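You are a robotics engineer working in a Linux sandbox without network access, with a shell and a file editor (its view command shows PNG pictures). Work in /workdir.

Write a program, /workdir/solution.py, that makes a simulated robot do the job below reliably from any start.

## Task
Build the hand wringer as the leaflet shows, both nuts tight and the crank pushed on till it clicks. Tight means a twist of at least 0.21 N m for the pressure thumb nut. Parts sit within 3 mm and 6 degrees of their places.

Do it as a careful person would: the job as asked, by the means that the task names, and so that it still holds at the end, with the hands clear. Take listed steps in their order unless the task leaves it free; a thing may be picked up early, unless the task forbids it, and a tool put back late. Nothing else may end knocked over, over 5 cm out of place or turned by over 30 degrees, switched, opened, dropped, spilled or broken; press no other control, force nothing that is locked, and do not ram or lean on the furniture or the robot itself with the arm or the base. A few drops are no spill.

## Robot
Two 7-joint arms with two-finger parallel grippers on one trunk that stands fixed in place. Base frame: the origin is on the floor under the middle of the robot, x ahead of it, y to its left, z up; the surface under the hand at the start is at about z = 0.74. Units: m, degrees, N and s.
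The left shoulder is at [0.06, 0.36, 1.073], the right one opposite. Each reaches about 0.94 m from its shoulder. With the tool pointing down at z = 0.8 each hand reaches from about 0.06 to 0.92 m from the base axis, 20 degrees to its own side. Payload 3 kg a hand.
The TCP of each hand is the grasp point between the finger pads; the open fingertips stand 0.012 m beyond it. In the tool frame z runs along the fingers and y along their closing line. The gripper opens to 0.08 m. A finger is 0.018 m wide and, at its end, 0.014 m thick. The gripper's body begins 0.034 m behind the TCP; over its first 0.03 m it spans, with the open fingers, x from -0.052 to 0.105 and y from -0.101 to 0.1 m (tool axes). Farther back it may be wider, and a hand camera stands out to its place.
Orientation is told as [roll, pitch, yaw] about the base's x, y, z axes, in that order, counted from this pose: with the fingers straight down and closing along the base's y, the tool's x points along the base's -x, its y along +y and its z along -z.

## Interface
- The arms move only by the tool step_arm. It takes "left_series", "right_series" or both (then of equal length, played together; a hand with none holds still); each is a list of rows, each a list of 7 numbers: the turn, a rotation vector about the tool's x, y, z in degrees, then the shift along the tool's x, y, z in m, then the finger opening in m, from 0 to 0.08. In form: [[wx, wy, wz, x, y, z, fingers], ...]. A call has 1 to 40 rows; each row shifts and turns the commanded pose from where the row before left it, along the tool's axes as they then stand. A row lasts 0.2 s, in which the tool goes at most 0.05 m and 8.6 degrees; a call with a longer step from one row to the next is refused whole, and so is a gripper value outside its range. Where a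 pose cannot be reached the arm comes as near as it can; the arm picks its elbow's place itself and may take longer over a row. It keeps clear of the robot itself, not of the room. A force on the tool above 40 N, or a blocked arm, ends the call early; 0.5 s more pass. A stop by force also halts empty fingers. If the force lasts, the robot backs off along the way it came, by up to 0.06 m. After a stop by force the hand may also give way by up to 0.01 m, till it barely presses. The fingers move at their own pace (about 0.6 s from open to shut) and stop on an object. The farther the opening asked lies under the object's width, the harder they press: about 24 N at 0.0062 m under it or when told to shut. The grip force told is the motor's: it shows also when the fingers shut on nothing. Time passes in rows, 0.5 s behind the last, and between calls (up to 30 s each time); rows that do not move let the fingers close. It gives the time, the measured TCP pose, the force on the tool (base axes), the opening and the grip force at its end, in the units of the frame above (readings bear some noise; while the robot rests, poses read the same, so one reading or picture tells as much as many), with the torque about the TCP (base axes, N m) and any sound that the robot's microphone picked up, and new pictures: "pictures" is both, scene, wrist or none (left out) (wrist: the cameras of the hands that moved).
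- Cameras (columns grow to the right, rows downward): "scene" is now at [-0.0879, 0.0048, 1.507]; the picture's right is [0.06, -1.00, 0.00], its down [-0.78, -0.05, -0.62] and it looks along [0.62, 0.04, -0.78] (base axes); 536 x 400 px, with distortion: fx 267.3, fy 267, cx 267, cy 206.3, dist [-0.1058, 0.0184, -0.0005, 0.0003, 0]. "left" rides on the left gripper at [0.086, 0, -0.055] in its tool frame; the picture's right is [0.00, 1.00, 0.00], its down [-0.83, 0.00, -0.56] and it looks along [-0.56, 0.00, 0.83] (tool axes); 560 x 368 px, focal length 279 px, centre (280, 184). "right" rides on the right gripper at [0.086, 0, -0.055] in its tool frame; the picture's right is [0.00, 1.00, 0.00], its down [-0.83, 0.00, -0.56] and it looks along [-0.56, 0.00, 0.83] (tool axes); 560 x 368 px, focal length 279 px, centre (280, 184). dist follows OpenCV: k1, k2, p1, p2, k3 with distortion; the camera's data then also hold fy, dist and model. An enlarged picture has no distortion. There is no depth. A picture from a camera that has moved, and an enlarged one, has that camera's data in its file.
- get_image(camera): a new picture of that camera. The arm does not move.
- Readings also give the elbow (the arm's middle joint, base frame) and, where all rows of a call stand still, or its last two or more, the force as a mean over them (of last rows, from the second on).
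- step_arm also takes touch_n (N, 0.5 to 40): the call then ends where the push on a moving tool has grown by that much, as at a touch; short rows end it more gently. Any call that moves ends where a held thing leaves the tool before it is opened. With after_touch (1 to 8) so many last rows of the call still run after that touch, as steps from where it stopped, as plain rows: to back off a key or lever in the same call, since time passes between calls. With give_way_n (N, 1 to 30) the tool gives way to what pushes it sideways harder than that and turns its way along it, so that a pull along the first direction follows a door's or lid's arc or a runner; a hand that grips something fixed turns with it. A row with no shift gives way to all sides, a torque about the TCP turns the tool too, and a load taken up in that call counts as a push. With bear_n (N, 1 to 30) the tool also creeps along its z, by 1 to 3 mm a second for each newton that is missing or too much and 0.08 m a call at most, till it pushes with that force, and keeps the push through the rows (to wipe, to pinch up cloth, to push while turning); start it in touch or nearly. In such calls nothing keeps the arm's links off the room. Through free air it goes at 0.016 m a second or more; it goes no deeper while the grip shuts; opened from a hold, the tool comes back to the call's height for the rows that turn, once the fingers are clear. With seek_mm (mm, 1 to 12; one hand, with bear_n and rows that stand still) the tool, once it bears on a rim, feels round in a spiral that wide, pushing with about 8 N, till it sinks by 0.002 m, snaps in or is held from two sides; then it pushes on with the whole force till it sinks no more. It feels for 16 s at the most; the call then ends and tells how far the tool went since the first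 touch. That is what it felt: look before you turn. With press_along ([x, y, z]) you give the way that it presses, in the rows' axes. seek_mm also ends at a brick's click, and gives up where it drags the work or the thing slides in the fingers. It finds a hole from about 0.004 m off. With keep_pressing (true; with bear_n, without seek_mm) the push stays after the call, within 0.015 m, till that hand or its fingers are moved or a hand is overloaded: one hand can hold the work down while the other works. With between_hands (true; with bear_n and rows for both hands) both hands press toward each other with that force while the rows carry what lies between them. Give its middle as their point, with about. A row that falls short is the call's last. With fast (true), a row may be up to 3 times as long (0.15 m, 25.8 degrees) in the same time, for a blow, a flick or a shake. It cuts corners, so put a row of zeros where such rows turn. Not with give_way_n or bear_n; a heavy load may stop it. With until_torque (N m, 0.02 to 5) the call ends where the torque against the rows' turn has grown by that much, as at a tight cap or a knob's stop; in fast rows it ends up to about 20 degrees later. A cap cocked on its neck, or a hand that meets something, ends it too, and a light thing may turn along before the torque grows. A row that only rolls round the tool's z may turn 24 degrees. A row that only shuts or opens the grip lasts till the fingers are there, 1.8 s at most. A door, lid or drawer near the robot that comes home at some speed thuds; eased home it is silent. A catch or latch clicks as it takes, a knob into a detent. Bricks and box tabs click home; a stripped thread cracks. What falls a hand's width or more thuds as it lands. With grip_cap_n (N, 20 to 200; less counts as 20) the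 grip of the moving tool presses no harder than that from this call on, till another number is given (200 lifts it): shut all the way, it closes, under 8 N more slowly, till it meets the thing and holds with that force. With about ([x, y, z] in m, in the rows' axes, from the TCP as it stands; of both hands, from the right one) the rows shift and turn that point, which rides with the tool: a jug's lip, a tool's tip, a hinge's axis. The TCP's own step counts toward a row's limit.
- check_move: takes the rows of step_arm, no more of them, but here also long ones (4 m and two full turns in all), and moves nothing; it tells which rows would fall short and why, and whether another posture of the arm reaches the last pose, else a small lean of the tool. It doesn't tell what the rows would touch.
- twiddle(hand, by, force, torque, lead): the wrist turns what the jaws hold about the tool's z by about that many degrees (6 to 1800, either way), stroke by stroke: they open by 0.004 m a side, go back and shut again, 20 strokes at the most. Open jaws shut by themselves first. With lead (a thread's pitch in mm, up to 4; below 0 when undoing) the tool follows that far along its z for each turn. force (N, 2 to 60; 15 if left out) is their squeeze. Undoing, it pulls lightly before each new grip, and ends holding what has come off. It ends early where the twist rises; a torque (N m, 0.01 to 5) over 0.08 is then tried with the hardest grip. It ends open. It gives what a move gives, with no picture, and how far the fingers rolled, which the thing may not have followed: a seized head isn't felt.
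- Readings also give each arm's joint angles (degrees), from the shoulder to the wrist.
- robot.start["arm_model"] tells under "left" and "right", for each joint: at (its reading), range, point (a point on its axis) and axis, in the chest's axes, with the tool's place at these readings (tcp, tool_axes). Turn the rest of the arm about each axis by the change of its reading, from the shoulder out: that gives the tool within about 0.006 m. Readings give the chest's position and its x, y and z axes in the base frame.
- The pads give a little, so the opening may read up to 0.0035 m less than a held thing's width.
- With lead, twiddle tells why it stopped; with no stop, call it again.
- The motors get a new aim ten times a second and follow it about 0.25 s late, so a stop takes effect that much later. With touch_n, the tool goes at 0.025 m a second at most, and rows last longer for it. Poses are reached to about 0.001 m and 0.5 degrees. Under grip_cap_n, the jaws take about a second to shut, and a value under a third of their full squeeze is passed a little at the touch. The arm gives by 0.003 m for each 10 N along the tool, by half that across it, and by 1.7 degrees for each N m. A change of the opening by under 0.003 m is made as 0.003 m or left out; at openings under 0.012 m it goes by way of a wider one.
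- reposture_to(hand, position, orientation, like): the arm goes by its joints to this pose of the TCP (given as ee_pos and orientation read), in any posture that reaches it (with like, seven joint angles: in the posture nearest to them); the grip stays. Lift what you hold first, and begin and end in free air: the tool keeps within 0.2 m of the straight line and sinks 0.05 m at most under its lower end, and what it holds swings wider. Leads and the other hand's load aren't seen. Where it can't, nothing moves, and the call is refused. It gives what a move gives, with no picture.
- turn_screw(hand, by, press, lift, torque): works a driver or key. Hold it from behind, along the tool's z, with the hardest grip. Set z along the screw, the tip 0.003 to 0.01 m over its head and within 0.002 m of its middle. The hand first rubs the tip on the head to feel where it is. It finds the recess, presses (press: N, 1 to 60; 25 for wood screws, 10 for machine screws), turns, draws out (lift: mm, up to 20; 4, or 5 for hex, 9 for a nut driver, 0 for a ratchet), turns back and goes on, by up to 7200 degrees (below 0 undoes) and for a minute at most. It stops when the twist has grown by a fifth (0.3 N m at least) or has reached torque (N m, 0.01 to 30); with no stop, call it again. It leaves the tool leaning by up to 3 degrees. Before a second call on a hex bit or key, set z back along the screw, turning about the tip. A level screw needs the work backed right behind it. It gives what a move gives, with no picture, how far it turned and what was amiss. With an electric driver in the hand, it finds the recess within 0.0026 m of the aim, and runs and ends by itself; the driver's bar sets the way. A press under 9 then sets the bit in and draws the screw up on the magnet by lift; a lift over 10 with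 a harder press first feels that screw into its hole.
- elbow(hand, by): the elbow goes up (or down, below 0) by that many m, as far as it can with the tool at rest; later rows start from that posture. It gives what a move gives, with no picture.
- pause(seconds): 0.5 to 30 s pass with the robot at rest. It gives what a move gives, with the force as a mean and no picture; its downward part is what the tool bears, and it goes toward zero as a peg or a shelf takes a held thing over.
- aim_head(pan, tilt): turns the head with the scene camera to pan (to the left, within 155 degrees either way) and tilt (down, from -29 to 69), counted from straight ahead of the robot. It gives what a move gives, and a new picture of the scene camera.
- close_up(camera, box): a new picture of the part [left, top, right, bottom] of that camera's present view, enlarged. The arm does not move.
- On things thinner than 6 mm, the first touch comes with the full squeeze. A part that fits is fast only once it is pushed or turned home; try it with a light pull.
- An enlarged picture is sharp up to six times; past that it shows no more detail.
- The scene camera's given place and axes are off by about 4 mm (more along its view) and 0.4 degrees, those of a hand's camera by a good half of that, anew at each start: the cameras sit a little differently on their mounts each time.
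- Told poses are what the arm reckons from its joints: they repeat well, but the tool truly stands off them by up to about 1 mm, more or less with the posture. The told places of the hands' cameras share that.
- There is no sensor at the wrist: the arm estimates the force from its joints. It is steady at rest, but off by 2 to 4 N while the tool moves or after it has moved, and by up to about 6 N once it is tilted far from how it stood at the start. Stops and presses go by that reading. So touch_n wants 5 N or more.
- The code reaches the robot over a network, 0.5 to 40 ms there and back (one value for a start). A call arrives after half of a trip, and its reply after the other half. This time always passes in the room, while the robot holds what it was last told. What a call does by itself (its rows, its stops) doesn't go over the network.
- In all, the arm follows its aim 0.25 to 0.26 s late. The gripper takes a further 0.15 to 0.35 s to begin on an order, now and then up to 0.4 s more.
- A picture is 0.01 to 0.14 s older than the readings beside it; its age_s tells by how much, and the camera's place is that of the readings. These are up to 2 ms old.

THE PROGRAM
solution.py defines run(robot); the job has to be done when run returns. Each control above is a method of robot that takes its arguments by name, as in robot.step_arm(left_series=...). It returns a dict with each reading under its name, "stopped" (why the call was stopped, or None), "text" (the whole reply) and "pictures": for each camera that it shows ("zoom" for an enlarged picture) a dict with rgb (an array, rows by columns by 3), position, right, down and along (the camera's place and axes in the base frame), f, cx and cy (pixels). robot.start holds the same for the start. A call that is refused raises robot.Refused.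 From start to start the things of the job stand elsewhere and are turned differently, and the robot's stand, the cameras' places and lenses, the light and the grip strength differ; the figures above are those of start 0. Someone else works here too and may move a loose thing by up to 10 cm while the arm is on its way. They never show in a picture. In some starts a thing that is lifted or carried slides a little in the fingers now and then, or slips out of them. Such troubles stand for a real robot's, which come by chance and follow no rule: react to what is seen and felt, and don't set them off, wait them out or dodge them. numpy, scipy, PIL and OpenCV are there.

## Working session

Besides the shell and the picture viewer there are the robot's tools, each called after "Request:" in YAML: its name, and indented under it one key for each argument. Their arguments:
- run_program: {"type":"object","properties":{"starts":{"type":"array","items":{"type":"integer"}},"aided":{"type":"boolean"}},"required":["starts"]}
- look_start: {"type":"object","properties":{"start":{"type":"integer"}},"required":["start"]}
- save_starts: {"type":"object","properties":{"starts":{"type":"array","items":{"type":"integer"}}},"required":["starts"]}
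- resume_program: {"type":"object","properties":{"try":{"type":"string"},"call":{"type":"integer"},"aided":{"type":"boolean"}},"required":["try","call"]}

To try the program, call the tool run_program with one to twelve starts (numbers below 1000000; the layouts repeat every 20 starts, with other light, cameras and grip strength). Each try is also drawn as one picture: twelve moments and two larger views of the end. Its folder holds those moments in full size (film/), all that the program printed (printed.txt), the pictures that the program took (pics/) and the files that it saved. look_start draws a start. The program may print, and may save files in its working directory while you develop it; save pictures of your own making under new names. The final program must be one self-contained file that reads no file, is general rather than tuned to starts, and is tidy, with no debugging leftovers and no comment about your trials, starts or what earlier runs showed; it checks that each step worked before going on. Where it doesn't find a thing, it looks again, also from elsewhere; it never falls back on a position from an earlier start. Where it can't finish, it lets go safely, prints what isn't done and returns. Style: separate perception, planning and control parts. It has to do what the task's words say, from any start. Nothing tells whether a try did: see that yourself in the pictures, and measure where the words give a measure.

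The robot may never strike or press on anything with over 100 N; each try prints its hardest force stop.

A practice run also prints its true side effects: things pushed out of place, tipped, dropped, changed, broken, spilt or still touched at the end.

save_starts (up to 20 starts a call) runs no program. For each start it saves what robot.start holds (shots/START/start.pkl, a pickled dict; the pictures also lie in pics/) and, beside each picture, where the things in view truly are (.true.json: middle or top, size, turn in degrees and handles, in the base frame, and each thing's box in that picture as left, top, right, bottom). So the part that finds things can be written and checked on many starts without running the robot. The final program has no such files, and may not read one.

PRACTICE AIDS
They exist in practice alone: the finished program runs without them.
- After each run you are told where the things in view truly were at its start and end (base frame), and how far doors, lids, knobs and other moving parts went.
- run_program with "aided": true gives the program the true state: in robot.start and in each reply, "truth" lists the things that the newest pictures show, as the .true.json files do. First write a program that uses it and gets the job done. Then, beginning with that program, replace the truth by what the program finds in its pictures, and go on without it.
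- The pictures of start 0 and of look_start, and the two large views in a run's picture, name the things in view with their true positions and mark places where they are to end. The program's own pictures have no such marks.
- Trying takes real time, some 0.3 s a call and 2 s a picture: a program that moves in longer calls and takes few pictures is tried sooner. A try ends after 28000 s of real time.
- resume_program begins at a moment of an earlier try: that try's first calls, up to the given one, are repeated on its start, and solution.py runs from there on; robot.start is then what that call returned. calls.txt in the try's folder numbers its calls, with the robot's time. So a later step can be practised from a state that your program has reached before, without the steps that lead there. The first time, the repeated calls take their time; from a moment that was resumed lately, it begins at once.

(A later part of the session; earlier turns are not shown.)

```bash
cd /workdir; cat src/00_geometry.py src/10_models.py
```

```text
"""Builds the hand wringer of the leaflet with a two-armed robot.

Sections: geometry, models, perception, planning, control, the job.
A pose is a 4x4 matrix in the base frame; lengths are in m unless a table says mm.
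"""
import heapq
import itertools
from dataclasses import dataclass, field, replace
from functools import cached_property

import cv2
import numpy as np
from scipy.optimize import least_squares
from scipy.spatial import cKDTree
from scipy.spatial.transform import Rotation

cv2.setNumThreads(1)

# ---------------------------------------------------------------- geometry

MM = 1e-3
X, Y, Z = np.eye(3)


def shift(vector):
    pose = np.eye(4)
    pose[:3, 3] = vector
    return pose


def turn(axis, degrees):
    pose = np.eye(4)
    pose[:3, :3] = cv2.Rodrigues(np.radians(degrees) * np.asarray(axis, float))[0]
    return pose


def at_mm(x=0.0, y=0.0, z=0.0):
    return shift(np.array([x, y, z]) * MM)


def inverse(pose):
    result = np.eye(4)
    result[:3, :3] = pose[:3, :3].T
    result[:3, 3] = -pose[:3, 3] @ pose[:3, :3]
    return result


def apply(pose, points):
    return points @ pose[:3, :3].T + pose[:3, 3]


def unit(vectors):
    return vectors / (np.linalg.norm(vectors, axis=-1, keepdims=True) + 1e-12)


def moved_to(pose, position):
    result = pose.copy()
    result[:3, 3] = position
    return result


def turned(pose, axis, degrees):
    """The pose turned about its own origin, round an axis given in the base frame."""
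    return moved_to(turn(axis, degrees) @ pose, pose[:3, 3])


def nudged(pose, step):
    """The pose after a step (shift, rotation vector) along the base axes."""
    return shift(step[:3]) @ turned(pose, step[3:], np.degrees(1.0))


def difference(pose, reference):
    """The step that takes reference to pose."""
    rotation = Rotation.from_matrix(pose[:3, :3] @ reference[:3, :3].T)
    return np.r_[pose[:3, 3] - reference[:3, 3], rotation.as_rotvec()]


def distance(pose, other):
    return float(np.linalg.norm(pose[:3, 3] - other[:3, 3]))


def angle(pose, other):
    cosine = (np.sum(pose[:3, :3] * other[:3, :3]) - 1) / 2
    return float(np.degrees(np.arccos(np.clip(cosine, -1, 1))))


def heading(vectors):
    return np.degrees(np.arctan2(vectors[..., 1], vectors[..., 0]))


def steps(low, high, step):
    """Evenly spaced values from low to high, no farther apart than step."""
    return np.linspace(low, high, int(np.ceil((high - low) / step - 1e-9)) + 1)


def grid(*axes):
    return np.stack(np.meshgrid(*axes, indexing="ij"), -1).reshape(-1, len(axes))


def thinned(array, count):
    return array[np.linspace(0, len(array) - 1, min(count, len(array))).astype(int)]


@dataclass(eq=False)
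class Solid:
    """A box, or (round) a cylinder along its own z."""
    pose: np.ndarray
    half: np.ndarray
    round: bool = False

    def placed(self, pose):
        return Solid(pose @ self.pose, self.half, self.round)

    def local(self, points):
        return (points - self.pose[:3, 3]) @ self.pose[:3, :3]

    def gap(self, points):
        """Signed distance of the points from the surface."""
        local = self.local(points)
        over = np.abs(local) - self.half
        if self.round:
            over = np.stack([np.hypot(local[:, 0], local[:, 1]) - self.half[0], over[:, 2]], 1)
        return np.linalg.norm(np.maximum(over, 0), axis=1) + np.minimum(over.max(1), 0)

    def hides(self, points, eye, grown=-0.3 * MM):
        """Whether the solid lies between each point and the eye."""
        start, half = self.local(points), self.half + grown
        way = self.local(eye) - start + 1e-12
        low, high = (-half - start) / way, (half - start) / way
        enter, leave = np.minimum(low, high).max(1), np.maximum(low, high).min(1)
        if self.round:
            a = np.sum(way[:, :2] ** 2, 1)
            b = np.sum(way[:, :2] * start[:, :2], 1)
            square = b * b - a * (np.sum(start[:, :2] ** 2, 1) - half[0] ** 2)
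            root = np.sqrt(np.maximum(square, 0))
            enter, leave = np.maximum(enter, (-b - root) / a), np.minimum(leave, (-b + root) / a)
        return np.maximum(enter, 0) < np.minimum(leave, 1)

    def surface(self, spacing):
        """Points spread over the surface."""
        if self.round:
            around = steps(0, 2 * np.pi, min(spacing / self.half[0], np.pi / 4))[1:]
            turns, heights = grid(around, steps(-self.half[2], self.half[2], spacing)).T
            points = np.c_[self.half[0] * np.cos(turns), self.half[0] * np.sin(turns), heights]
        else:
            points = grid(*[steps(-h, h, spacing) for h in self.half])
            points = points[(np.abs(points) > self.half - 1e-9).any(1)]
        return apply(self.pose, points)

    def flanks(self, eye, spacing):
        """Points and tangents on the two lines that outline a cylinder seen from the eye."""
        seen, radius = self.local(eye), self.half[0]
        spread = np.arccos(min(1.0, radius / (np.hypot(seen[0], seen[1]) + 1e-9)))
        count = max(1, round(2 * self.half[2] / spacing))
        turns, heights = grid(np.arctan2(seen[1], seen[0]) + np.array([-spread, spread]),
                              ((np.arange(count) + 0.5) / count * 2 - 1) * self.half[2]).T
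        points = np.c_[radius * np.cos(turns), radius * np.sin(turns), heights]
        return np.c_[apply(self.pose, points), np.tile(self.pose[:3, 2], (len(points), 1))]


def box(x, y, z):
    """A box from its ranges in mm."""
    ranges = np.array([x, y, z], float) * MM
    return Solid(shift(ranges.mean(1)), np.abs(ranges[:, 1] - ranges[:, 0]) / 2)


def cylinder(start, end, radius):
    """A cylinder between two points, in mm."""
    start, end = np.array(start, float) * MM, np.array(end, float) * MM
    pose = shift((start + end) / 2)
    pose[:3, :3] = Rotation.align_vectors([unit(end - start)], [Z])[0].as_matrix()
    return Solid(pose, np.array([radius * MM, radius * MM, np.linalg.norm(end - start) / 2]), True)


# ---------------------------------------------------------------- models (tables in mm)

TABLE_Z = 0.74
BOARD_THICKNESS = 9 * MM
BED_TOP = 20
ROD_X, ROD_Y, TALL_ROD, SHORT_ROD = 98, 18, 149, 136
HOLE = 4.7
DRIVE_AXIS = 57.5
CRANK_THROW = 43
HUB = at_mm(y=-CRANK_THROW)
THREAD_PITCH = 1.25

# Colours are (log r/g, log g/b, log brightness) relative to the wood: mean, then spread.
WOOD = ((0.0, 0.0, 0.0), (0.04, 0.065, 0.35))
BLUE = ((-0.5, -0.58, -0.5), (0.17, 0.14, 0.5))
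GREEN = ((-0.65, 0.11, -0.75), (0.25, 0.14, 0.6))
GREY = ((-0.08, -0.16, -0.4), (0.07, 0.08, 0.5))
TAN = ((0.07, 0.14, -0.1), (0.07, 0.1, 0.45))
BROWN = ((0.37, 0.06, -0.9), (0.15, 0.15, 0.5))
BLACK = ((-0.09, -0.19, -1.45), (0.1, 0.11, 0.45))
BRASS = ((0.2, 0.95, -0.7), (0.13, 0.3, 0.7))
RED = ((0.8, 0.08, -0.75), (0.2, 0.15, 0.5))
WHITE = ((-0.09, -0.17, 0.25), (0.06, 0.07, 0.3))
CREAM = ((-0.08, -0.09, 0.2), (0.06, 0.06, 0.35))
ORANGE = ((0.34, 0.36, -0.4), (0.12, 0.17, 0.5))
PAPER = ((-0.07, -0.14, 0.1), (0.06, 0.07, 0.35))


def polyline(corners, spacing):
    """Points and tangents along the corners."""
    corners = np.array(corners, float)
    along = np.r_[0, np.cumsum(np.linalg.norm(np.diff(corners, axis=0), axis=1))]
    marks = steps(0, along[-1], spacing)
    points = np.stack([np.interp(marks, along, column) for column in corners.T], 1)
    return np.c_[(points[1:] + points[:-1]) / 2 * MM, unit(np.diff(points, axis=0))]


def arc(centre, first, second, radius, spacing, span=360):
    """Points and tangents on a circle that sets out from axis first toward axis second."""
    count = max(6, round(np.radians(span) * radius / spacing))
    turns = np.radians(span) * (np.arange(count)[:, None] + 0.5) / count
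    points = np.array(centre) + radius * (np.cos(turns) * first + np.sin(turns) * second)
    return np.c_[points * MM, np.cos(turns) * second - np.sin(turns) * first]


def box_edges(x, y, z, spacing):
    corners = grid(x, y, z)
    return [polyline([a, b], spacing) for a, b in itertools.combinations(corners, 2) if np.sum(a != b) == 1]


@dataclass(eq=False)
class Shape:
    """A kind of thing. Its first solid is the one that bears its colour."""
    name: str
    colour: tuple
    solids: list
    edges: list
    spacing: float
    rests: list = field(default_factory=lambda: [np.eye(4)])
    twins: list = field(default_factory=lambda: [np.eye(4), turn(Z, 180)])
    axis: np.ndarray = None
    stand: float = 0.0

    def __post_init__(self):
        self.edges = np.vstack(self.edges)
        self.points = np.vstack([solid.surface(max(6, 2 * self.spacing) * MM) for solid in self.solids])
        self.size = float(np.ptp(self.points, axis=0).max())
        self.hull = self.solids[0].surface(self.size / 3)

    def resting(self, rest, yaw, x, y, level):
        """The pose in which it lies on a level surface."""
        pose = turn(Z, yaw) @ rest
        return moved_to(pose, [x, y, level + self.stand - apply(pose, self.points)[:, 2].min()])

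    def outline(self, pose, eye):
        """Points and tangents of the edges that show from the eye."""
        seen_from = apply(inverse(pose), eye)
        edges = np.vstack([self.edges] + [s.flanks(seen_from, self.spacing * MM) for s in self.solids if s.round])
        for solid in self.solids:
            edges = edges[~solid.hides(edges[:, :3], seen_from)]
        return apply(pose, edges[:, :3]), edges[:, 3:] @ pose[:3, :3].T

    def nearest_twin(self, pose, reference):
        """Of the poses in which it looks the same, the one turned least from the reference."""
        poses = [pose @ twin for twin in self.twins]
        if self.axis is not None:
            poses = [p @ turn(self.axis, np.degrees(difference(inverse(p) @ reference, np.eye(4))[3:] @ self.axis))
                     for p in poses]
        return min(poses, key=lambda p: angle(p, reference))

    @cached_property
    def attitudes(self):
        """All the different ways of lying on the table: pairs of a rest and a yaw."""
        step = 12 if self.size < 0.1 else 5
        result = []
        for rest in self.rests:
            span = next(yaw for yaw in (step, 180, 360) if self.looks_alike(turn(Z, yaw) @ rest, rest))
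            result += [(rest, yaw) for yaw in range(0, span, step)]
        return result

    def equivalents(self, pose):
        """Poses in which it looks the same, a round thing spun in steps from where its y axis is level."""
        poses = [pose @ twin for twin in self.twins]
        if self.axis is None:
            return poses
        return [p @ turn(self.axis, heading(np.array([p[2, :3] @ np.cross(self.axis, Y), -p[2, 1]])) + spin)
                for p in poses for spin in range(0, 360, 15)]

    def upright(self, pose):
        return max(twin[2, 2] for twin in self.equivalents(pose)) > 0.8

    def looks_alike(self, pose, other, within=1.0):
        return angle(self.nearest_twin(pose, other), other) < within


FLIPS = [np.eye(4), turn(Z, 180), turn(X, 180), turn(Y, 180)]


def make_block(name, colour, height, grooves):
    """A block with x across its thickness; grooves lists its grooved faces (+1 top, -1 bottom)."""
    top, edges = height / 2, []
    for face in (-1, 1):
        z, gap = face * top, 6 if face in grooves else 0
        for side in (-1, 1):
            edges += [polyline([(-9, side * 27, z), (9, side * 27, z)], 1.5),
                      polyline([(face * 9, side * 27, -top), (face * 9, side * 27, top)], 1.5),
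                      arc((0, side * ROD_Y, z), X, Y, HOLE, 1.2)]
            edges += [polyline([(x, side * gap, z), (x, side * 27, z)], 1.5) for x in (-9, 9)]
            if gap:
                edges += [polyline([(-9, side * gap, z), (9, side * gap, z)], 3),
                          arc((side * 9, 0, z), Y, -face * Z, 6, 1.5, 180)]
    either_way_up = len(grooves) != 1
    rests = [np.eye(4), turn(Y, 90), turn(X, 90)] + ([] if either_way_up else [turn(X, 180)])
    return Shape(name, colour, [box((-9, 9), (-27, 27), (-top, top))], edges, 1.5, rests,
                 FLIPS if either_way_up else FLIPS[:2])


def make_roller(name, colour, long_end):
    """A roller along x, its longer shaft toward +x."""
    solids = [cylinder((-66, 0, 0), (66, 0, 0), 18)]
    edges = []
    for side, end in ((-1, 109), (1, long_end)):
        solids += [cylinder((side * 66, 0, 0), (side * 88, 0, 0), 8),
                   cylinder((side * 88, 0, 0), (side * (end - 0.5), 0, 0), 4.9)]
        edges += [arc((side * x, 0, 0), Y, Z, r, 1.0) for x, r in ((67.8, 16.8), (88, 7.9), (end - 0.2, 4.2))]
    return Shape(name, colour, solids, edges, 3, twins=FLIPS[:2 if long_end == 109 else 1], axis=X)


def make_bed():
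    """The bed, with its origin on the table under its middle and the tall rods at (+, +) and (-, -)."""
    slab = (-114.6, 114.6), (-49.6, 49.6), (4.8, 19.1)
    solids, edges = [box(*slab)], box_edges(*slab, 3)
    for x, y in grid((-ROD_X, ROD_X), (-ROD_Y, ROD_Y)):
        top, tip, taper = (TALL_ROD, 3, 1) if x * y > 0 else (SHORT_ROD, 2, 5)
        solids.append(cylinder((x, y, BED_TOP), (x, y, top - taper), 3.9))
        edges.append(arc((x, y, top + 0.2), X, Y, tip, 1.0))
    return Shape("bed", GREEN, solids, edges, 3, stand=4.8 * MM)


def make_tray():
    edges = []
    for side in (-1, 1):
        for inset, z in ((0.2, 7.3), (0.2, -4.5)):
            edges += [polyline([(-63, side * (28 - inset), z), (63, side * (28 - inset), z)], 3),
                      polyline([(side * (70 - inset), -21, z), (side * (70 - inset), 21, z)], 1.0)]
    return Shape("drip tray", WHITE, [box((-69.8, 69.8), (-27.8, 27.8), (-4.5, 7.3))], edges, 3, stand=3 * MM)


def make_bar():
    slab = (-111.8, 111.8), (-26.9, 26.9), (-5.9, 5.9)
    holes = [arc(centre, X, Y, HOLE, 1.0) for centre in grid((-ROD_X, ROD_X), (-ROD_Y, ROD_Y), (-6, 6))]
    return Shape("top bar", GREEN, [box(*slab)], box_edges(*slab, 3) + holes, 3, twins=FLIPS)


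def make_nut():
    """A knurled disc with a boss under it."""
    solids = [cylinder((0, 0, -3), (0, 0, 7), 14.9), cylinder((0, 0, -7), (0, 0, -3), 8)]
    edges = [arc((0, 0, z), X, Y, r, gap) for r, z, gap in
             ((4.3, 7, 0.5), (14.9, 7, 1), (14.9, -3, 1), (8, -7, 1), (4.3, -7, 0.5))]
    return Shape("thumb nut", BRASS, solids, edges, 1.0, [np.eye(4), turn(X, 90), turn(X, 180)], [np.eye(4)], Z)


def make_crank():
    """The crank, with its origin in the middle of the handle and the hub's mouth toward -x."""
    hub = -CRANK_THROW
    solids = [cylinder((-18.5, 0, 0), (18.5, 0, 0), 10.5), cylinder((-53.5, hub, 0), (-23.9, hub, 0), 10.4),
              box((-29.3, -23.9), (hub, 0), (-6.5, 6.5)), cylinder((-29.3, 0, 0), (-23.9, 0, 0), 8)]
    edges = [arc((x, y, 0), Y, Z, r, 1.2) for x, y, r in
             ((-53.5, hub, 10.4), (-53.5, hub, 5.4), (-23.9, hub, 10.4), (-29.3, 0, 8), (-18.5, 0, 10.5), (18.5, 0, 10.5))]
    edges += [polyline([(x, hub + 9, z), (x, -6, z)], 1.5) for x, z in grid((-29.3, -23.9), (-6.5, 6.5))]
    return Shape("crank", ORANGE, solids, edges, 1.5, [np.eye(4), turn(X, 180)], [np.eye(4)])


def make_leaflet():
    """The leaning card, its origin at the middle of its foot; it faces -x."""
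    lean, ranges = turn(Y, 32), ((0, 2), (-211, 211), (0, 322))
    edges = np.vstack(box_edges(*ranges, 5))
    edges = np.c_[apply(lean, edges[:, :3]), edges[:, 3:] @ lean[:3, :3].T]
    return Shape("leaflet", PAPER, [box(*ranges).placed(lean)], [edges], 5, twins=[np.eye(4)])


BED, TRAY, BAR, NUT, CRANK = make_bed(), make_tray(), make_bar(), make_nut(), make_crank()
LEAFLET = make_leaflet()
LOWER = make_block("lower bearing block", GREY, 38, (1,))
MIDDLE = make_block("middle bearing block", TAN, 36, (-1, 1))
UPPER = make_block("top bearing block", BROWN, 18, (-1,))
BUFFER = make_block("rubber buffer", BLACK, 12, ())
DRIVE_ROLLER = make_roller("cream drive roller", CREAM, 125)
TOP_ROLLER = make_roller("red top roller", RED, 109)
BLOCKS = (LOWER, MIDDLE, UPPER, BUFFER)
ROLLERS = (DRIVE_ROLLER, TOP_ROLLER)
KIT = {BED: 1, BAR: 1, TOP_ROLLER: 1, NUT: 2, CRANK: 1, UPPER: 2, BUFFER: 2, TRAY: 1, DRIVE_ROLLER: 1, MIDDLE: 2, LOWER: 2}

# The hand in its tool frame.
HAND_BODY = [box((-21, 21), (-102, 102), (-52, -34)), box((-26, 30), (-104, 104), (-106, -52)),
             box((-52, -26), (-45, 45), (-94, -54)), box((72, 112), (-15, 15), (-88, -48)),
             box((30, 72), (-7, 7), (-100, -70)), box((-25, 25), (-95, 95), (-165, -106)),
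             cylinder((0, 0, -165), (0, 0, -106), 45), cylinder((0, 0, -300), (0, 0, -165), 55)]


def fingers(opening):
    inner = opening / MM / 2
    return [box((-half, half), (side * (inner + near), side * (inner + far)), z) for side in (-1, 1)
            for half, near, far, z in ((9, 0, 14.5, (-6, 12)), (10, 3, 19, (-16, -6)), (11, 10, 26, (-34, -16)))]


@dataclass(eq=False)
class Thing:
    """One thing on the table, where it was last seen: from close by if checked. It is fixed once in its place."""
    shape: Shape
    pose: np.ndarray
    quality: float = 0.0
    checked: bool = False
    fixed: bool = False

    def solids(self):
        return [solid.placed(self.pose) for solid in self.shape.solids]

    def points(self):
        return apply(self.pose, self.shape.points)


def standing(bed):
    """The bed's pose with any measured tilt and height taken out."""
    return shift([*bed[:2, 3], TABLE_Z]) @ turn(Z, heading(bed[:3, 0]))


def solids_of(things):
    return [solid for thing in things for solid in thing.solids()]


@dataclass(eq=False)
class Seat:
    """A part's place in the bed's frame. Along the way out, it is free from lead on and caught below catch."""
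    shape: Shape
    pose: np.ndarray
    lead: float
    catch: float
    way_out: np.ndarray = field(default_factory=lambda: Z)
    part: Thing = None

    def poses(self, bed):
        if self.shape is CRANK:
            return [bed @ self.pose @ HUB @ turn(X, spin) @ inverse(HUB) for spin in (0, 180)]
        return self.shape.equivalents(bed @ self.pose)


def make_steps():
    """The seats in the leaflet's order, those of one kind together; the crank's end of the bed is +x."""
    def blocks(shape, bottom):
        height = shape.solids[0].half[2] / MM
        return [Seat(shape, at_mm(end * ROD_X, 0, bottom + height), (TALL_ROD - bottom) * MM,
                     (SHORT_ROD - 8 - bottom) * MM) for end in (-1, 1)]

    def long_part(shape, height, lead, catch):
        return [Seat(shape, at_mm(z=height), lead * MM, catch * MM)]

    nuts = [Seat(NUT, at_mm(end * ROD_X, end * ROD_Y, 143), 13 * MM, 10.5 * MM) for end in (-1, 1)]
    crank = [Seat(CRANK, at_mm(108 + 53.5, CRANK_THROW, DRIVE_AXIS), 17 * MM, 10 * MM, X)]
    return [blocks(LOWER, BED_TOP), long_part(TRAY, BED_TOP + 7.5, 4, 2.5), long_part(DRIVE_ROLLER, DRIVE_AXIS, 9, 2.5),
            blocks(MIDDLE, 58), long_part(TOP_ROLLER, 93.5, 9, 2.5), blocks(UPPER, 94), blocks(BUFFER, 112),
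            long_part(BAR, 130, TALL_ROD - 124, 5), nuts, crank]
```

```bash
cd /workdir; cat src/40_planning.py
```

```text
# ---------------------------------------------------------------- planning

HANDS = ("left", "right")
SIDE = {"left": 1, "right": -1}
DOWN = np.diag([-1.0, 1.0, -1.0, 1.0])
CAMERA = at_mm(86, 0, -55) @ turn(Y, -34.2) @ turn(Z, 90)
ARM_REACH, FLANGE, WRIST_OFFSET, WRIST_SPAN = 0.719, 0.207, 0.088, 152
WIDE_OPEN = 0.08
MIN_CLEARANCE = 3 * MM
RELAY_COST = 12


def tool_pose(position, yaw, pitch=0.0):
    return shift(position) @ turn(Z, yaw) @ turn(Y, pitch) @ DOWN


PARKED = {hand: tool_pose([0.33, 0.5 * side, 1.08], 0) for hand, side in SIDE.items()}


def other_hand(hand):
    return HANDS[1 - HANDS.index(hand)]


def viewing_pose(eye, yaw, slant):
    """The tool pose with its camera at the eye, looking toward yaw, slanted from straight down."""
    return moved_to(tool_pose(eye, yaw, 34.2 - slant) @ CAMERA, eye) @ inverse(CAMERA)


def raised(pose, height):
    return shift(Z * height) @ pose


def backed_off(tool, length):
    """The tool drawn back as nearly straight up as the fingers allow."""
    return shift(length * unit(Z - tool[2, 1] * tool[:3, 1])) @ tool


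def righted(tool):
    """The tool rolled about its grasp point until it closes level."""
    return turned(tool, unit(np.cross(Z, tool[:3, 1])), np.degrees(np.arcsin(tool[2, 1])))


def lean_of(tools):
    return np.degrees(np.arccos(np.clip(-tools[..., 2, 2], -1, 1)))


class Reach:
    """What one arm can reach, and smooth ways between its poses."""

    def __init__(self, hand, chest):
        self.side = SIDE[hand]
        self.shoulder = np.asarray(chest) + [0.06, 0.36 * self.side, 0]

    def slack(self, tools):
        """How far the arm is from being stretched."""
        axis = tools[..., :3, 2]
        home = self.shoulder - tools[..., :3, 3] + FLANGE * axis
        aside = home - np.sum(home * axis, -1, keepdims=True) * axis
        return ARM_REACH - np.linalg.norm(home - WRIST_OFFSET * unit(aside), axis=-1)

    def yaw(self, tools):
        """The tool's yaw within the wrist's range, and its offset from mid range."""
        across, axis = tools[..., :3, 0], tools[..., :3, 2]
        middle = heading(tools[..., :3, 3] - FLANGE * axis - self.shoulder) - 45 * self.side
        offset = (heading(-across - axis * across[..., 2:] / (1 - axis[..., 2:])) - middle + 180) % 360 - 180
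        return middle + offset, offset

    def wrist(self, tool):
        """The tool's yaw and its lean as a rotation vector in degrees."""
        yaw = self.yaw(tool)[0]
        return yaw, apply(turn(Z, -yaw), unit(np.cross(-Z, tool[:3, 2])) * lean_of(tool))

    def strain(self, tools):
        """A cost that grows toward the arm's limits and is infinite beyond them."""
        slack, offset = self.slack(tools), np.abs(self.yaw(tools)[1])
        stretched, folded = np.maximum(0, 1 - slack / 0.05), np.maximum(0, slack - 0.42) / 0.05
        cost = (offset / 130) ** 4 + 2 * stretched ** 2 + folded + 0.5 * (ARM_REACH - slack)
        return np.where((slack > 2 * MM) & (offset < WRIST_SPAN), cost, np.inf)

    def line(self, start, goal, pace=1.0):
        """Poses for the rows of a straight move, which sets out and arrives gently."""
        (yaw, lean), (end_yaw, end_lean) = self.wrist(start), self.wrist(goal)
        swing = np.hypot(end_yaw - yaw, np.linalg.norm(end_lean - lean))
        length = max(distance(start, goal) / 0.045, swing / 7.6) / pace
        strides = np.r_[0.6, np.ones(int(np.ceil(max(0.0, length - 1.5)))), 0.6, 0.3] if length > 0.3 else np.ones(1)
        return [shift(start[:3, 3] + share * (goal[:3, 3] - start[:3, 3])) @ turn(Z, yaw + share * (end_yaw - yaw))
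                @ turn(lean + share * (end_lean - lean), 1) @ DOWN for share in np.cumsum(strides) / strides.sum()]


class Obstacles:
    """Points on everything that the hand has to keep clear of, and the table."""

    HAND_POINTS = np.vstack([solid.surface(0.1) for solid in HAND_BODY])

    def __init__(self, things, boards):
        tops = [board.surface(6 * MM) for board in boards]
        self.points = np.vstack([thing.points() for thing in things] + [p[p[:, 2] > TABLE_Z + 8 * MM] for p in tops]
                                + [np.empty((0, 3))])

    def clearance(self, tool, opening):
        """The least gap round the hand; the fingertips may come closer than its body."""
        local = apply(inverse(tool), self.points)
        local = local[(np.abs(local[:, 0]) < 0.135) & (np.abs(local[:, 1]) < 0.125) & (local[:, 2] < 0.03)]
        gaps = [apply(tool, self.HAND_POINTS)[:, 2].min() - TABLE_Z, 0.02]
        gaps += [solid.gap(local).min(initial=1) for solid in HAND_BODY]
        local = local[np.abs(local[:, 0]) < 0.03]
        for solid in fingers(opening):
            tip = solid.placed(tool)
            above = tip.pose[2, 3] - np.abs(tip.pose[2, :3]) @ tip.half - TABLE_Z
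            gaps += [solid.gap(local).min(initial=1) + 2.5 * MM, above + 2.5 * MM]
        return min(gaps)

    def top_along(self, start, goal, radius):
        """The height of the tallest thing near the line between two places."""
        way, offsets = (goal - start)[:2], self.points[:, :2] - start[:2]
        share = np.clip(offsets @ way / (way @ way + 1e-12), 0, 1)
        return self.points[np.linalg.norm(offsets - share[:, None] * way, axis=1) < radius, 2].max(initial=TABLE_Z)

    def detour(self, start, goal, load=None):
        """Corners of a way up, over everything and down; load is the held thing's points in the tool frame."""
        carried = [self.HAND_POINTS, fingers(WIDE_OPEN)[0].surface(1)] + ([] if load is None else [load])
        depth = max(-(points @ pose[2, :3]).min() for points in carried for pose in (start, goal))
        level = self.top_along(start[:3, 3], goal[:3, 3], 0.145) + depth + 0.025
        return [raised(pose, level - pose[2, 3]) for pose in (start, goal) if pose[2, 3] < level - MM] + [goal]


def obstacles_in(scene, *ignored):
    return Obstacles(scene.besides(*ignored), scene.ground.boards if scene.ground else [])


@dataclass(eq=False)
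class Grasp:
    """The tool's pose in the frame of the thing, and the width between the pads."""
    pose: np.ndarray
    width: float
    cost: float = 0.0


def grasp_pose(closing, approach, lean):
    pose = np.eye(4)
    pose[:3, :3] = np.c_[np.cross(closing, approach), closing, approach]
    return pose @ turn(Y, lean)


def all_round_grasps(half, closings):
    """Grasps of a small box from every side, the pads 12 mm or a little less over it."""
    result = []
    for closing, cost in closings:
        for lean, back in itertools.product(range(0, 360, 5), (0, 2.5, 5)):
            pose = grasp_pose(closing, X if closing[2] else -Z, lean)
            rim = np.min(half / (np.abs(pose[:3, 2]) + 1e-9))
            result.append(Grasp(pose @ shift(-Z * (rim + back * MM)), 2 * abs(closing @ half), cost + 0.025 * back ** 2))
    return result


def lengthwise_grasps(width, height, variants):
    """Grasps across a long part: variants are leans (camera up) with offsets toward the camera."""
    return [Grasp(at_mm(-side * offset, 0, height + back) @ grasp_pose(side * Y, -Z, lean), width * MM, 0.1 * rank + back / 2)
            for side in (-1, 1) for rank, (lean, offset) in enumerate(variants) for back in (0, 3)]


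def make_grasps():
    closings = [(side * axis, cost) for axis, cost in ((X, 0), (Y, 0.5), (Z, 0.5)) for side in (-1, 1)]
    grasps = {shape: all_round_grasps(shape.solids[0].half, closings) for shape in BLOCKS}
    grasps[NUT] = all_round_grasps(np.array([12, 14.5, 7]) * MM, [(Y, 0)])
    grasps[TRAY] = lengthwise_grasps(56, 10.5, ((15, -8), (20, -2)))
    grasps[BAR] = lengthwise_grasps(54, 9.5, ((20, 15), (10, 20)))
    grasps[DRIVE_ROLLER] = grasps[TOP_ROLLER] = lengthwise_grasps(36, 2, ((20, -4), (15, -8)))
    grasps[CRANK] = [Grasp(turn(X, flip) @ at_mm(-8, 0, 5.5) @ grasp_pose(side * Y, -Z, lean), 21 * MM, cost)
                     for flip in (0, 180) for side, lean, cost in ((-1, -20, 0), (-1, -25, 0.1), (1, 45, 1))]
    return grasps


GRASPS = make_grasps()


@dataclass(eq=False)
class Stance:
    """A hand at a thing; crowding and opening are known once the room round it has been checked."""
    hand: str
    grasp: Grasp
    tool: np.ndarray
    cost: float
    crowding: float = None
    opening: float = None

    @property
    def pose(self):
        return self.tool @ inverse(self.grasp.pose)


class Planner:
    """Chooses the hands and grasps that take a thing to its seat, by way of the table if need be."""

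    def __init__(self, chest):
        self.reach = {hand: Reach(hand, chest) for hand in HANDS}

    def viewpoints(self, thing, cover, obstacles, hands, slant, like=None):
        """Yields hands and tool poses for a clear look at the whole thing, best first."""
        points = thinned(thing.points(), 60)
        middle, options = (points.min(0) + points.max(0)) / 2, []
        for yaw, more_slant, farther in itertools.product(range(-180, 180, 20), (0, -15, 15), (0, 0.07)):
            sight = apply(turn(Z, yaw) @ turn(Y, -slant - more_slant), -Z)
            eye = middle - (max(0.19, 1.2 * thing.shape.size) + farther) * sight
            tool = viewing_pose(eye, yaw, slant + more_slant)
            strains = {hand: self.reach[hand].strain(tool) for hand in hands}
            if min(strains.values()) < np.inf:
                local = apply(inverse(tool @ CAMERA), points)
                seen = np.all(np.abs(local[:, :2]) < local[:, 2:] * [0.92, 0.6], 1)
                for solid in (*cover, *(finger.placed(tool) for finger in fingers(WIDE_OPEN))):
                    seen &= ~solid.hides(points, eye)
                cost = 8 * (1 - seen.mean()) + abs(more_slant) / 30 + 6 * farther
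                cost += 0 if like is None else angle(tool, like) / 120
                options += [(cost + strain, hand, tool) for hand, strain in strains.items() if strain < np.inf]
        for _, hand, tool in sorted(options, key=lambda option: option[0]):
            if obstacles.clearance(tool, WIDE_OPEN) > 0.018:
                yield hand, tool

    def stances(self, shape, poses, max_lean, grasps=None):
        """The hands and grasps that reach the thing in these poses, cheapest first."""
        grasps = grasps or GRASPS[shape]
        tools = np.reshape(poses, (-1, 1, 4, 4)) @ np.array([grasp.pose for grasp in grasps])
        handy = (lean_of(tools) < max_lean + 0.1) & (np.abs(tools[..., 2, 1]) < 0.5)
        options = [(grasps[index], tool, 8 * tool[2, 1] ** 2) for index, tool in zip(np.nonzero(handy)[1], tools[handy])]
        options += [(grasp, righted(tool), 0.5 + 2 * cost) for grasp, tool, cost in options if cost > 0.05]
        tools = np.reshape([tool for _, tool, _ in options], (-1, 4, 4))
        hovers = tools.copy()
        hovers[:, 2, 3] = TABLE_Z + 0.2
        result = []
        for hand, reach in self.reach.items():
            strains = np.maximum(reach.strain(tools), reach.strain(hovers)) + lean_of(tools) / 30
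            result += [Stance(hand, grasp, tool, strain + cost + grasp.cost)
                       for (grasp, tool, cost), strain in zip(options, strains) if strain < np.inf]
        return sorted(result, key=lambda stance: stance.cost)

    def picks(self, shape, pose, max_lean, grasps=None):
        return self.stances(shape, [pose] if shape.axis is None else shape.equivalents(pose), max_lean, grasps)

    @staticmethod
    def crowding(stance, obstacles, height=0.0):
        """The cost of a tight fit round the hand, held that much higher; infinite if it does not fit."""
        if stance.crowding is None:
            tool, stance.crowding = raised(stance.tool, height), np.inf
            for spare, cost in ((0.007, 1), (0.012, 0.3), (0.02, 0)):
                opening = min(stance.grasp.width + spare, WIDE_OPEN)
                gap = min(obstacles.clearance(backed_off(tool, back), opening) for back in (0, 0.015))
                cost += 2 * max(0.0, 1 - gap / 0.01) ** 2
                if gap < MIN_CLEARANCE or cost > stance.crowding:
                    break
                stance.crowding, stance.opening = cost, opening
        return stance.crowding

    @staticmethod
    def release_height(seat, stance, obstacles):
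        """How far above its seat a block is let go, for the hand to keep clear of the rods."""
        def fits(height):
            return obstacles.clearance(raised(stance.tool, height), stance.grasp.width + 0.01) > MIN_CLEARANCE + MM

        heights = steps(0, seat.catch, 3 * MM)[::-1] if seat.shape in BLOCKS else [0.0]
        return min(itertools.takewhile(fits, heights), default=heights[0])

    def insertions(self, seat, bed):
        return self.stances(seat.shape, seat.poses(standing(bed)), 0 if seat.shape is NUT else 50)

    def pairs(self, picks, ends, obstacles, end_height=lambda end: 0.0):
        """Yields a pick with a way of setting the thing down in the same grasp, roughly cheapest first."""
        ways = {}
        for end in ends:
            ways.setdefault((end.hand, end.grasp), []).append(end)
        queue = [(pick.cost + end.cost, order, False, pick, end) for order, (pick, end) in
                 enumerate((pick, end) for pick in picks for end in ways.get((pick.hand, pick.grasp), []))]
        heapq.heapify(queue)
        while queue:
            cost, order, checked, pick, end = heapq.heappop(queue)
            if checked:
                yield cost, pick, end
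            elif self.crowding(pick, obstacles) < np.inf:
                if end.crowding is None:
                    self.crowding(end, obstacles, end_height(end))
                if end.crowding < np.inf:
                    heapq.heappush(queue, (cost + pick.crowding + end.crowding, order, True, pick, end))

    def to_seat(self, pose, seat, bed, obstacles, insertions=None):
        """Yields the ways to take the thing from that pose straight to its seat."""
        insertions = insertions or self.insertions(seat, bed)
        grasps = list(dict.fromkeys(end.grasp for end in insertions))
        picks = self.picks(seat.shape, pose, 60, grasps) if grasps else []
        return self.pairs(picks, insertions, obstacles, lambda end: self.release_height(seat, end, obstacles))

    @staticmethod
    def free_spots(ground, obstacles, near, count):
        """Open places on the table and the boards, the roomiest and nearest first."""
        spots = grid(np.arange(0.3, 0.9, 0.015), np.arange(-0.6, 0.6, 0.015))
        low = obstacles.points[(obstacles.points[:, 2] < TABLE_Z + 0.06) & (obstacles.points[:, 2] > TABLE_Z + 0.01)]
        room = np.minimum(ground.room(spots), cKDTree(low[:, :2]).query(spots)[0])
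        merit = np.minimum(room, 0.07) - 0.08 * np.linalg.norm(spots - near[:2], axis=1)
        chosen = []
        for spot in spots[room > 0.03][np.argsort(-merit[room > 0.03])]:
            if len(chosen) < count and all(np.linalg.norm(spot - other) > 0.05 for other in chosen):
                chosen.append(spot)
        return chosen

    @staticmethod
    def lodgings(shape, rest, spot, ground, tree):
        """The poses in which the shape has room to lie at the spot."""
        poses = [shape.resting(rest, yaw, *spot, ground.level(spot)) for r, yaw in shape.attitudes[::2] if r is rest]
        outlines = [apply(pose, thinned(shape.points, 200)) for pose in poses]
        return [pose for pose, points in zip(poses, outlines)
                if ground.room(points).min() > 0.006 and tree.query(points)[0].min() > 0.01]

    def by_table(self, thing, seat, bed, ground, obstacles):
        """Yields ways to lay the thing down again: ready for its seat, or on its side if it lies upside down."""
        shape, insertions, tree = thing.shape, self.insertions(seat, bed), cKDTree(obstacles.points)
        picks = [pick for pick in self.picks(shape, thing.pose, 62)[:900] if self.crowding(pick, obstacles) < np.inf]
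        grasps = list(dict.fromkeys(pick.grasp for pick in picks))
        near = (thing.pose[:3, 3] + bed[:3, 3] + [0.45, 0, 0]) / 3
        spots = self.free_spots(ground, obstacles, near, 40) if picks and insertions else []
        overturned = shape in (LOWER, UPPER, NUT) and thing.pose[2, 2] < -0.5
        for spot, rest in itertools.product(spots, shape.rests[1:2] if overturned else shape.rests[:2]):
            poses = [pose for pose in self.lodgings(shape, rest, spot, ground, tree)
                     if overturned or next(self.to_seat(pose, seat, bed, obstacles, insertions), None)]
            ends = self.stances(shape, [twin for pose in poses for twin in shape.equivalents(pose)], 62, grasps)
            yield from itertools.islice(self.pairs(picks, ends, obstacles), 2)

    def assign(self, seats, things, scene):
        """Which thing to take to which seat next, with the pick that it would need."""
        ways = {(seat, thing): next(self.to_seat(thing.pose, seat, scene.bed.pose, obstacles_in(scene, thing)), None)
                for seat in seats for thing in things}
        costs = {pair: (way[0] if way else RELAY_COST) - pair[1].quality for pair, way in ways.items()}
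        matchings = [list(zip(*orders)) for orders in
                     itertools.product(itertools.permutations(seats), itertools.permutations(things))]
        pair = min(min(matchings, key=lambda pairs: sum(map(costs.get, pairs))), key=costs.get)
        return *pair, ways[pair] and ways[pair][1]

    def crank_end(self, seats, scene):
        """The bed's pose, turned so that the crank and its roller are easiest to fit."""
        def effort(bed):
            total, built = 0.0, [thing for thing in scene.things if thing.shape is LEAFLET] + [Thing(BED, bed)]
            for seat in seats:
                if seat.shape in (DRIVE_ROLLER, CRANK):
                    obstacles = Obstacles(built, scene.ground.boards)
                    ends = [end.cost + self.crowding(end, obstacles) for end in self.insertions(seat, bed)[:12]]
                    ways = [next(self.to_seat(thing.pose, seat, bed, obstacles), None) for thing in scene.loose(seat.shape)]
                    total += min([way[0] for way in ways if way] + [RELAY_COST + min(ends, default=np.inf)])
                built.append(Thing(seat.shape, bed @ seat.pose))
            return total

        return min((scene.bed.pose @ twin for twin in BED.twins), key=effort)
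```

```bash
cd /workdir; cat src/50_control.py src/60_looking.py
```

```text
# ---------------------------------------------------------------- control

class Trouble(Exception):
    """A step did not work; the message says which."""


class Arms:
    """The two arms with their grippers and cameras."""

    def __init__(self, robot):
        self.robot, self.reading = robot, robot.start
        self.opening = dict.fromkeys(HANDS, WIDE_OPEN)
        self.mount = {hand: np.eye(4) for hand in HANDS}
        self.tint = {hand: wood_tint(robot.start["pictures"][hand]["rgb"].astype(np.float32)) for hand in HANDS}

    def pose(self, hand):
        pose = shift(self.reading[hand + "_ee_pos"])
        pose[:3, :3] = Rotation.from_euler("xyz", self.reading[hand + "_orientation"], degrees=True).as_matrix()
        return pose @ DOWN

    def width(self, hand):
        return self.reading[hand + "_width"]

    def heard(self, *sounds):
        return any(sound in line for line in self.reading["text"].splitlines() if "heard" in line for sound in sounds)

    def rows(self, hand, poses):
        moves = [inverse(before) @ after for before, after in zip([self.pose(hand), *poses], poses)]
        return [[*np.degrees(difference(move, np.eye(4))[3:]).tolist(), *move[:3, 3].tolist(), self.opening[hand]]
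                for move in moves]

    def follow(self, paths, **options):
        """Plays a path of poses for each hand named; returns why it stopped early, or None."""
        length = max(map(len, paths.values()))
        series = {hand: self.rows(hand, path + path[-1:] * (length - len(path))) for hand, path in paths.items()}
        for first in range(0, length, 40):
            self.reading = self.robot.step_arm(
                **{hand + "_series": rows[first:first + 40] for hand, rows in series.items()}, **options)
            if self.reading["stopped"]:
                return self.reading["stopped"]
        return None

    def can_follow(self, hand, poses):
        try:
            return "fall short" not in self.robot.check_move(**{hand + "_series": self.rows(hand, thinned(np.array(poses), 40))})["text"]
        except self.robot.Refused:
            return False

    def grip(self, hand, opening):
        self.opening[hand] = opening
        self.follow({hand: [self.pose(hand)] * 2})

    def screw(self, hand, degrees, torque):
        """Turns the nut between the jaws; returns whether the torque was reached."""
        lead = float(np.copysign(THREAD_PITCH, degrees))
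        self.reading = self.robot.twiddle(hand=hand, by=degrees, force=15, torque=torque, lead=lead)
        self.opening[hand] = min(self.width(hand), WIDE_OPEN)
        return "torque" in (self.reading["stopped"] or "")

    def as_view(self, hand, picture):
        camera = shift(picture["position"])
        axes = np.c_[picture["right"], picture["down"], picture["along"]]
        camera[:3, :3] = Rotation.from_matrix(axes).as_matrix()
        blinds = [solid.placed(self.pose(hand)) for solid in fingers(self.width(hand))]
        lens = picture["f"], picture["cx"], picture["cy"]
        return View(picture["rgb"], lens, camera @ self.mount[hand], blinds, self.tint[hand])

    def picture(self, hand):
        self.follow({hand: [self.pose(hand)]}, pictures="wrist")
        return self.reading["pictures"][hand]

    def view(self, hand):
        return self.as_view(hand, self.picture(hand))

    def close_view(self, hand, wide, points, margin):
        """An enlarged picture of where the points show in the wide view."""
        pixels = np.clip(wide.project(points), 0, wide.extent)
        span = np.ptp(pixels, axis=0) + 2 * margin * wide.pixels_per_metre(points.mean(0))
        size = wide.extent * np.clip(np.max(span / wide.extent), 0.25, 1)
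        corner = np.clip((pixels.min(0) + pixels.max(0) - size) / 2, 0, wide.extent - size)
        window = np.round(np.r_[corner, corner + size]).astype(int).tolist()
        return self.as_view(hand, self.robot.close_up(camera=hand, box=window)["pictures"]["zoom"])

    def mosaic(self, hand):
        """The whole view at twice the detail, pieced together from four enlarged pictures."""
        plain = self.picture(hand)
        height, width = (size // 2 for size in plain["rgb"].shape[:2])

        def tile(left, top):
            rgb = self.robot.close_up(camera=hand, box=[left, top, left + width, top + height])["pictures"]["zoom"]["rgb"]
            rgb = cv2.resize(rgb, (2 * width, 2 * height))
            return rgb * (plain["rgb"][top:top + height, left:left + width].mean((0, 1)) / rgb.mean((0, 1)))

        rgb = np.vstack([np.hstack([tile(left, top) for left in (0, width)]) for top in (0, height)]).astype(np.float32)
        self.tint[hand] = wood_tint(rgb)
        return self.as_view(hand, {**plain, "rgb": rgb, **{key: 2 * plain[key] for key in ("f", "cx", "cy")}})


@dataclass(eq=False)
class Hold:
    """A thing in a hand: grasp is the tool's pose in its frame, origin the pose it was taken from."""
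    hand: str
    thing: Thing
    grasp: np.ndarray
    width: float
    origin: np.ndarray

    def load(self):
        return apply(inverse(self.grasp), self.thing.shape.points)


class Mover:
    """Moves the hands about the scene and keeps track of what they hold."""

    def __init__(self, arms, reach, scene):
        self.arms, self.reach, self.scene, self.hold = arms, reach, scene, None

    def obstacles(self):
        return obstacles_in(self.scene, self.hold and self.hold.thing)

    def path(self, hand, corners, pace=1.0):
        ends = zip([self.arms.pose(hand), *corners], corners)
        return [pose for start, goal in ends for pose in self.reach[hand].line(start, goal, pace)]

    def can_visit(self, hand, goals):
        """Whether the arm can go to these poses in turn, each time over the things between them."""
        obstacles = self.obstacles()
        corners = [c for start, goal in zip([self.arms.pose(hand), *goals], goals) for c in obstacles.detour(start, goal)]
        self.park(other_hand(hand))
        return self.arms.can_follow(hand, self.path(hand, corners, 3))

    def play(self, paths, **options):
        stop = self.arms.follow(paths, **options)
        if self.hold:
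            self.hold.thing.pose = self.arms.pose(self.hold.hand) @ inverse(self.hold.grasp)
            if self.arms.width(self.hold.hand) < self.hold.width - 5 * MM:
                raise Trouble(f"the {self.hold.thing.shape.name} left the fingers")
        return stop

    def glide(self, hand, *corners, pace=1.0):
        """Straight moves through free air."""
        stop = self.play({hand: self.path(hand, corners, pace)})
        if stop:
            raise Trouble(f"the {hand} arm was stopped: {stop}")

    def travel(self, hand, goal):
        """Goes up, over everything and down to the goal, with the other hand out of the way."""
        self.park(other_hand(hand))
        self.go(hand, goal)

    def go(self, hand, goal):
        load = self.hold.load() if self.hold and self.hold.hand == hand else None
        *corners, _ = self.obstacles().detour(self.arms.pose(hand), goal, load)
        if corners and distance(corners[-1], moved_to(goal, [*goal[:2, 3], corners[-1][2, 3]])) < MM:
            self.glide(hand, *corners)
            corners = []
        self.glide(hand, *corners, goal)
        if distance(self.arms.pose(hand), goal) > 6 * MM or angle(self.arms.pose(hand), goal) > 3:
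            raise Trouble(f"the {hand} arm fell short")

    def park(self, hand):
        if distance(self.arms.pose(hand), PARKED[hand]) > 0.03:
            self.go(hand, PARKED[hand])

    def go_both(self, goals):
        obstacles = self.obstacles()
        stop = self.play({hand: self.path(hand, obstacles.detour(self.arms.pose(hand), goal)) for hand, goal in goals.items()})
        if stop:
            raise Trouble(f"the arms were stopped: {stop}")

    def creep(self, hand, goal, stride, touch=10):
        """Goes slowly toward the goal; returns whether something was touched on the way."""
        start = self.arms.pose(hand)
        way = difference(goal, start)
        count = int(max(distance(goal, start) / stride, angle(goal, start) / 2)) + 1
        return bool(self.play({hand: [nudged(start, way * (k + 1) / count) for k in range(count)]}, touch_n=touch))

    def take(self, stance, thing):
        """Lowers the open hand round the thing and grips it."""
        hand, tool = stance.hand, stance.tool
        self.glide(hand, backed_off(tool, 0.035), pace=0.5)
        if self.creep(hand, tool, 4 * MM) and distance(self.arms.pose(hand), tool) > 3 * MM:
            raise Trouble(f"the fingers met something on the way to the {thing.shape.name}")
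        self.arms.grip(hand, 0.0)
        if abs(self.arms.width(hand) - stance.grasp.width + MM) > 3 * MM:
            self.arms.grip(hand, stance.opening)
            raise Trouble(f"the fingers did not close on the {thing.shape.name}")
        self.hold = Hold(hand, thing, stance.grasp.pose, self.arms.width(hand), stance.pose)

    def let_go(self, opening):
        hold, self.hold = self.hold, None
        self.arms.grip(hold.hand, opening)

    def rise(self, hand, length):
        self.glide(hand, backed_off(self.arms.pose(hand), length), pace=0.6)

    def lay_down(self, pose, opening):
        hand, tool = self.hold.hand, pose @ self.hold.grasp
        self.travel(hand, raised(tool, 0.025))
        self.creep(hand, raised(tool, -MM), 2 * MM, 7)
        self.let_go(opening)
        self.rise(hand, 0.04)


# ---------------------------------------------------------------- looking

# Rounds of survey stations: the cameras' x, the left one's y, the right one's y, their height and slant.
SURVEYS = (((0.42, 0.3, -0.2, 1.22, 12), (0.5, 0.3, -0.2, 1.22, 33)),
           ((0.3, 0.45, -0.05, 1.18, 28), (0.3, 0.1, -0.4, 1.18, 28)),
           ((0.52, 0.45, -0.05, 1.16, 5), (0.52, 0.12, -0.38, 1.16, 5)))
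SEEN = 0.45


class Lookout:
    """Moves the hand cameras about and keeps the scene up to date."""

    def __init__(self, mover, planner):
        self.mover, self.planner, self.arms, self.scene = mover, planner, mover.arms, mover.scene
        self.rounds = itertools.cycle(SURVEYS)

    def survey(self):
        """Pictures of the whole table as pairs of hand and view, each time from other places."""
        views = []
        self.arms.opening = dict.fromkeys(HANDS, WIDE_OPEN)
        for x, *sides, height, slant in next(self.rounds):
            self.mover.go_both({hand: viewing_pose([x, y, height], 0, slant) for hand, y in zip(HANDS, sides)})
            views += [(hand, self.arms.mosaic(hand)) for hand in HANDS]
        return views

    def get_bearings(self):
        """Finds the bed, calibrates both cameras on it and then finds the parts."""
        pictures = []
        for _ in SURVEYS:
            pictures += self.survey()
            if self.scene.find_workplace([view for _, view in pictures]):
                break
        else:
            raise Trouble("the bed was not found")
        for hand in HANDS:
            self.calibrate(hand)
        views = [view.remounted(self.arms.mount[hand]) for hand, view in pictures]
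        self.scene.ground = Ground(views)
        self.scene.update(views)
        if self.scene.missing(self.scene.things):
            self.scene.update([view for _, view in self.survey()])

    def go_and_look(self, thing, hands, slant, like=None, apart_from=()):
        """Takes a camera to a good view of the thing; returns the hand, an enlarged view and the wide one."""
        options = self.planner.viewpoints(thing, self.scene.cover(thing), self.mover.obstacles(), hands, slant, like)
        options = sorted(itertools.islice(options, 40 if apart_from else 5),
                         key=lambda option: -min([70] + [angle(option[1], pose) for pose in apart_from]))
        for hand, tool in options[:5]:
            if self.mover.can_visit(hand, [tool]):
                self.arms.opening[hand] = WIDE_OPEN
                self.mover.travel(hand, tool)
                return hand, *self.look(hand, thing.points(), 0.022)
        raise Trouble(f"no camera gets a view of the {thing.shape.name}")

    def look(self, hand, points, margin):
        wide = self.arms.view(hand)
        return self.arms.close_view(hand, wide, points, margin), wide

    def calibrate(self, hand):
        views, tools = [], []
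        for slant in (35, 15, 35, 25, 25):
            _, _, wide = self.go_and_look(self.scene.bed, [hand], slant, apart_from=tools)
            self.find_bed([wide], 6)
            views.append(wide)
            tools.append(self.arms.pose(hand))
            result = len(views) > 2 and hand_eye(views[-3:], standing(self.scene.bed.pose))
            if result:
                self.arms.mount[hand], self.scene.bed.pose = result
                return
        raise Trouble(f"the {hand} camera's pictures of the bed do not agree")

    def find_bed(self, views, spread=2.0, others=()):
        """Fits the bed anew, last of all to the widest view; returns whether it was seen."""
        bed, parts = self.scene.bed, [thing for thing in self.scene.assembly() if thing is not self.scene.bed]
        start = standing(bed.pose)
        fit = track(views[::-1], BED, start, (spread, spread, spread / 2.5), (0.15, 0.15, 1), others=[*solids_of(parts), *others])
        if fit.support < SEEN:
            poses = [turned(start, Z, yaw) for yaw in range(-45, 46, 3)]
            shifts = grid(steps(-0.12, 0.12, 4 * MM), steps(-0.12, 0.12, 4 * MM), [0])
            for _, pose in scan(views[-1], BED, poses, shifts, 4 * MM, 0.5, others)[:3]:
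                cover = [solid.placed(pose @ inverse(bed.pose)) for solid in solids_of(parts)]
                moved = track(views[-1:], BED, pose, (3, 3, 1), (0.15, 0.15, 1.5), others=[*cover, *others])
                fit = moved if moved.support > max(fit.support, SEEN + 0.1) else fit
        if fit.support >= SEEN:
            self.scene.move_bed(fit.pose)
        return fit.support >= SEEN

    def loose(self, shape):
        """The loose things of that shape; if none is known, they are searched for."""
        for _ in SURVEYS:
            if not self.scene.loose(shape):
                self.scene.update([view for _, view in self.survey()])
        if not self.scene.loose(shape):
            raise Trouble(f"no {shape.name} was found")
        return self.scene.loose(shape)

    def inspect(self, thing, pick):
        """Measures a loose thing from close by, following it if it has been moved."""
        shape, scene = thing.shape, self.scene
        for _ in range(3):
            _, close, wide = self.go_and_look(thing, [pick.hand] if pick else HANDS, 32, pick and pick.tool)
            found = recognise(close, thing, scene.ground, scene.cover(thing))
            if found.quality > PLAUSIBLE + 0.2:
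                thing.shape, thing.pose, thing.quality, thing.checked = found.shape, found.pose, found.quality, True
                if thing.shape is not shape:
                    raise Trouble(f"a {thing.shape.name} was taken for a {shape.name}")
                return
            scene.mistakes.append(replace(thing))
            nearby = pick_out(sightings([wide], shape, 1, scene.ground, scene.besides(thing)), {shape: 1}, scene.besides(thing))
            if not nearby or nearby[0].quality < PLAUSIBLE + 0.1:
                break
            thing.pose, pick = nearby[0].pose, None
        scene.things.remove(thing)
        raise Trouble(f"the {shape.name} is not where it was seen")

    def confirm(self, hand, thing):
        """A last look at the thing from just above it."""
        close, _ = self.look(hand, thing.points(), 0.012)
        tilt = 0.3 if levelled(thing.shape, thing.pose) is not None else 2
        fit = track([close], thing.shape, thing.pose, (2, 2, 2 * tilt), (tilt, tilt, 2.5), others=self.scene.cover(thing))
        if fit.support < SEEN:
            raise Trouble(f"the {thing.shape.name} is no longer under the hand")
        thing.pose = fit.pose

    def measure_hold(self, hold, views=None):
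        """Finds how the thing sits between the fingers."""
        tool, shape = self.arms.pose(hold.hand), hold.thing.shape
        views = views or self.look(hold.hand, hold.thing.points(), 0.01)
        tool = self.arms.pose(hold.hand)
        pitch = 8 if shape.size < 0.1 else 3
        fit = track(views[:1], shape, tool @ inverse(hold.grasp), (4, 0.8, 4), (0.5, pitch, 0.5), tool)
        if fit.support < SEEN:
            raise Trouble(f"the {shape.name} does not show between the fingers")
        hold.thing.pose, hold.grasp = fit.pose, inverse(fit.pose) @ tool

    def measure_seated(self, seat, thing, views):
        """Fits the thing near its seat; returns its offset along and about the bed's axes, or None."""
        bed, cover = self.scene.bed.pose, self.scene.cover(thing)
        ideal = seat.shape.nearest_twin(bed @ seat.pose, thing.pose)
        fits = [track(views, seat.shape, raised(ideal, height), (1.2, 1.2, 3), (1, 1, 1), bed, cover)
                for height in np.arange(0, seat.lead + 0.01, 0.01)]
        fit = max(fits, key=lambda fit: fit.support + 0.08 * (fit is fits[0]))
        if fit.support < SEEN:
            return None
        thing.pose = fit.pose
        return difference(inverse(bed) @ fit.pose, inverse(bed) @ ideal)
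```

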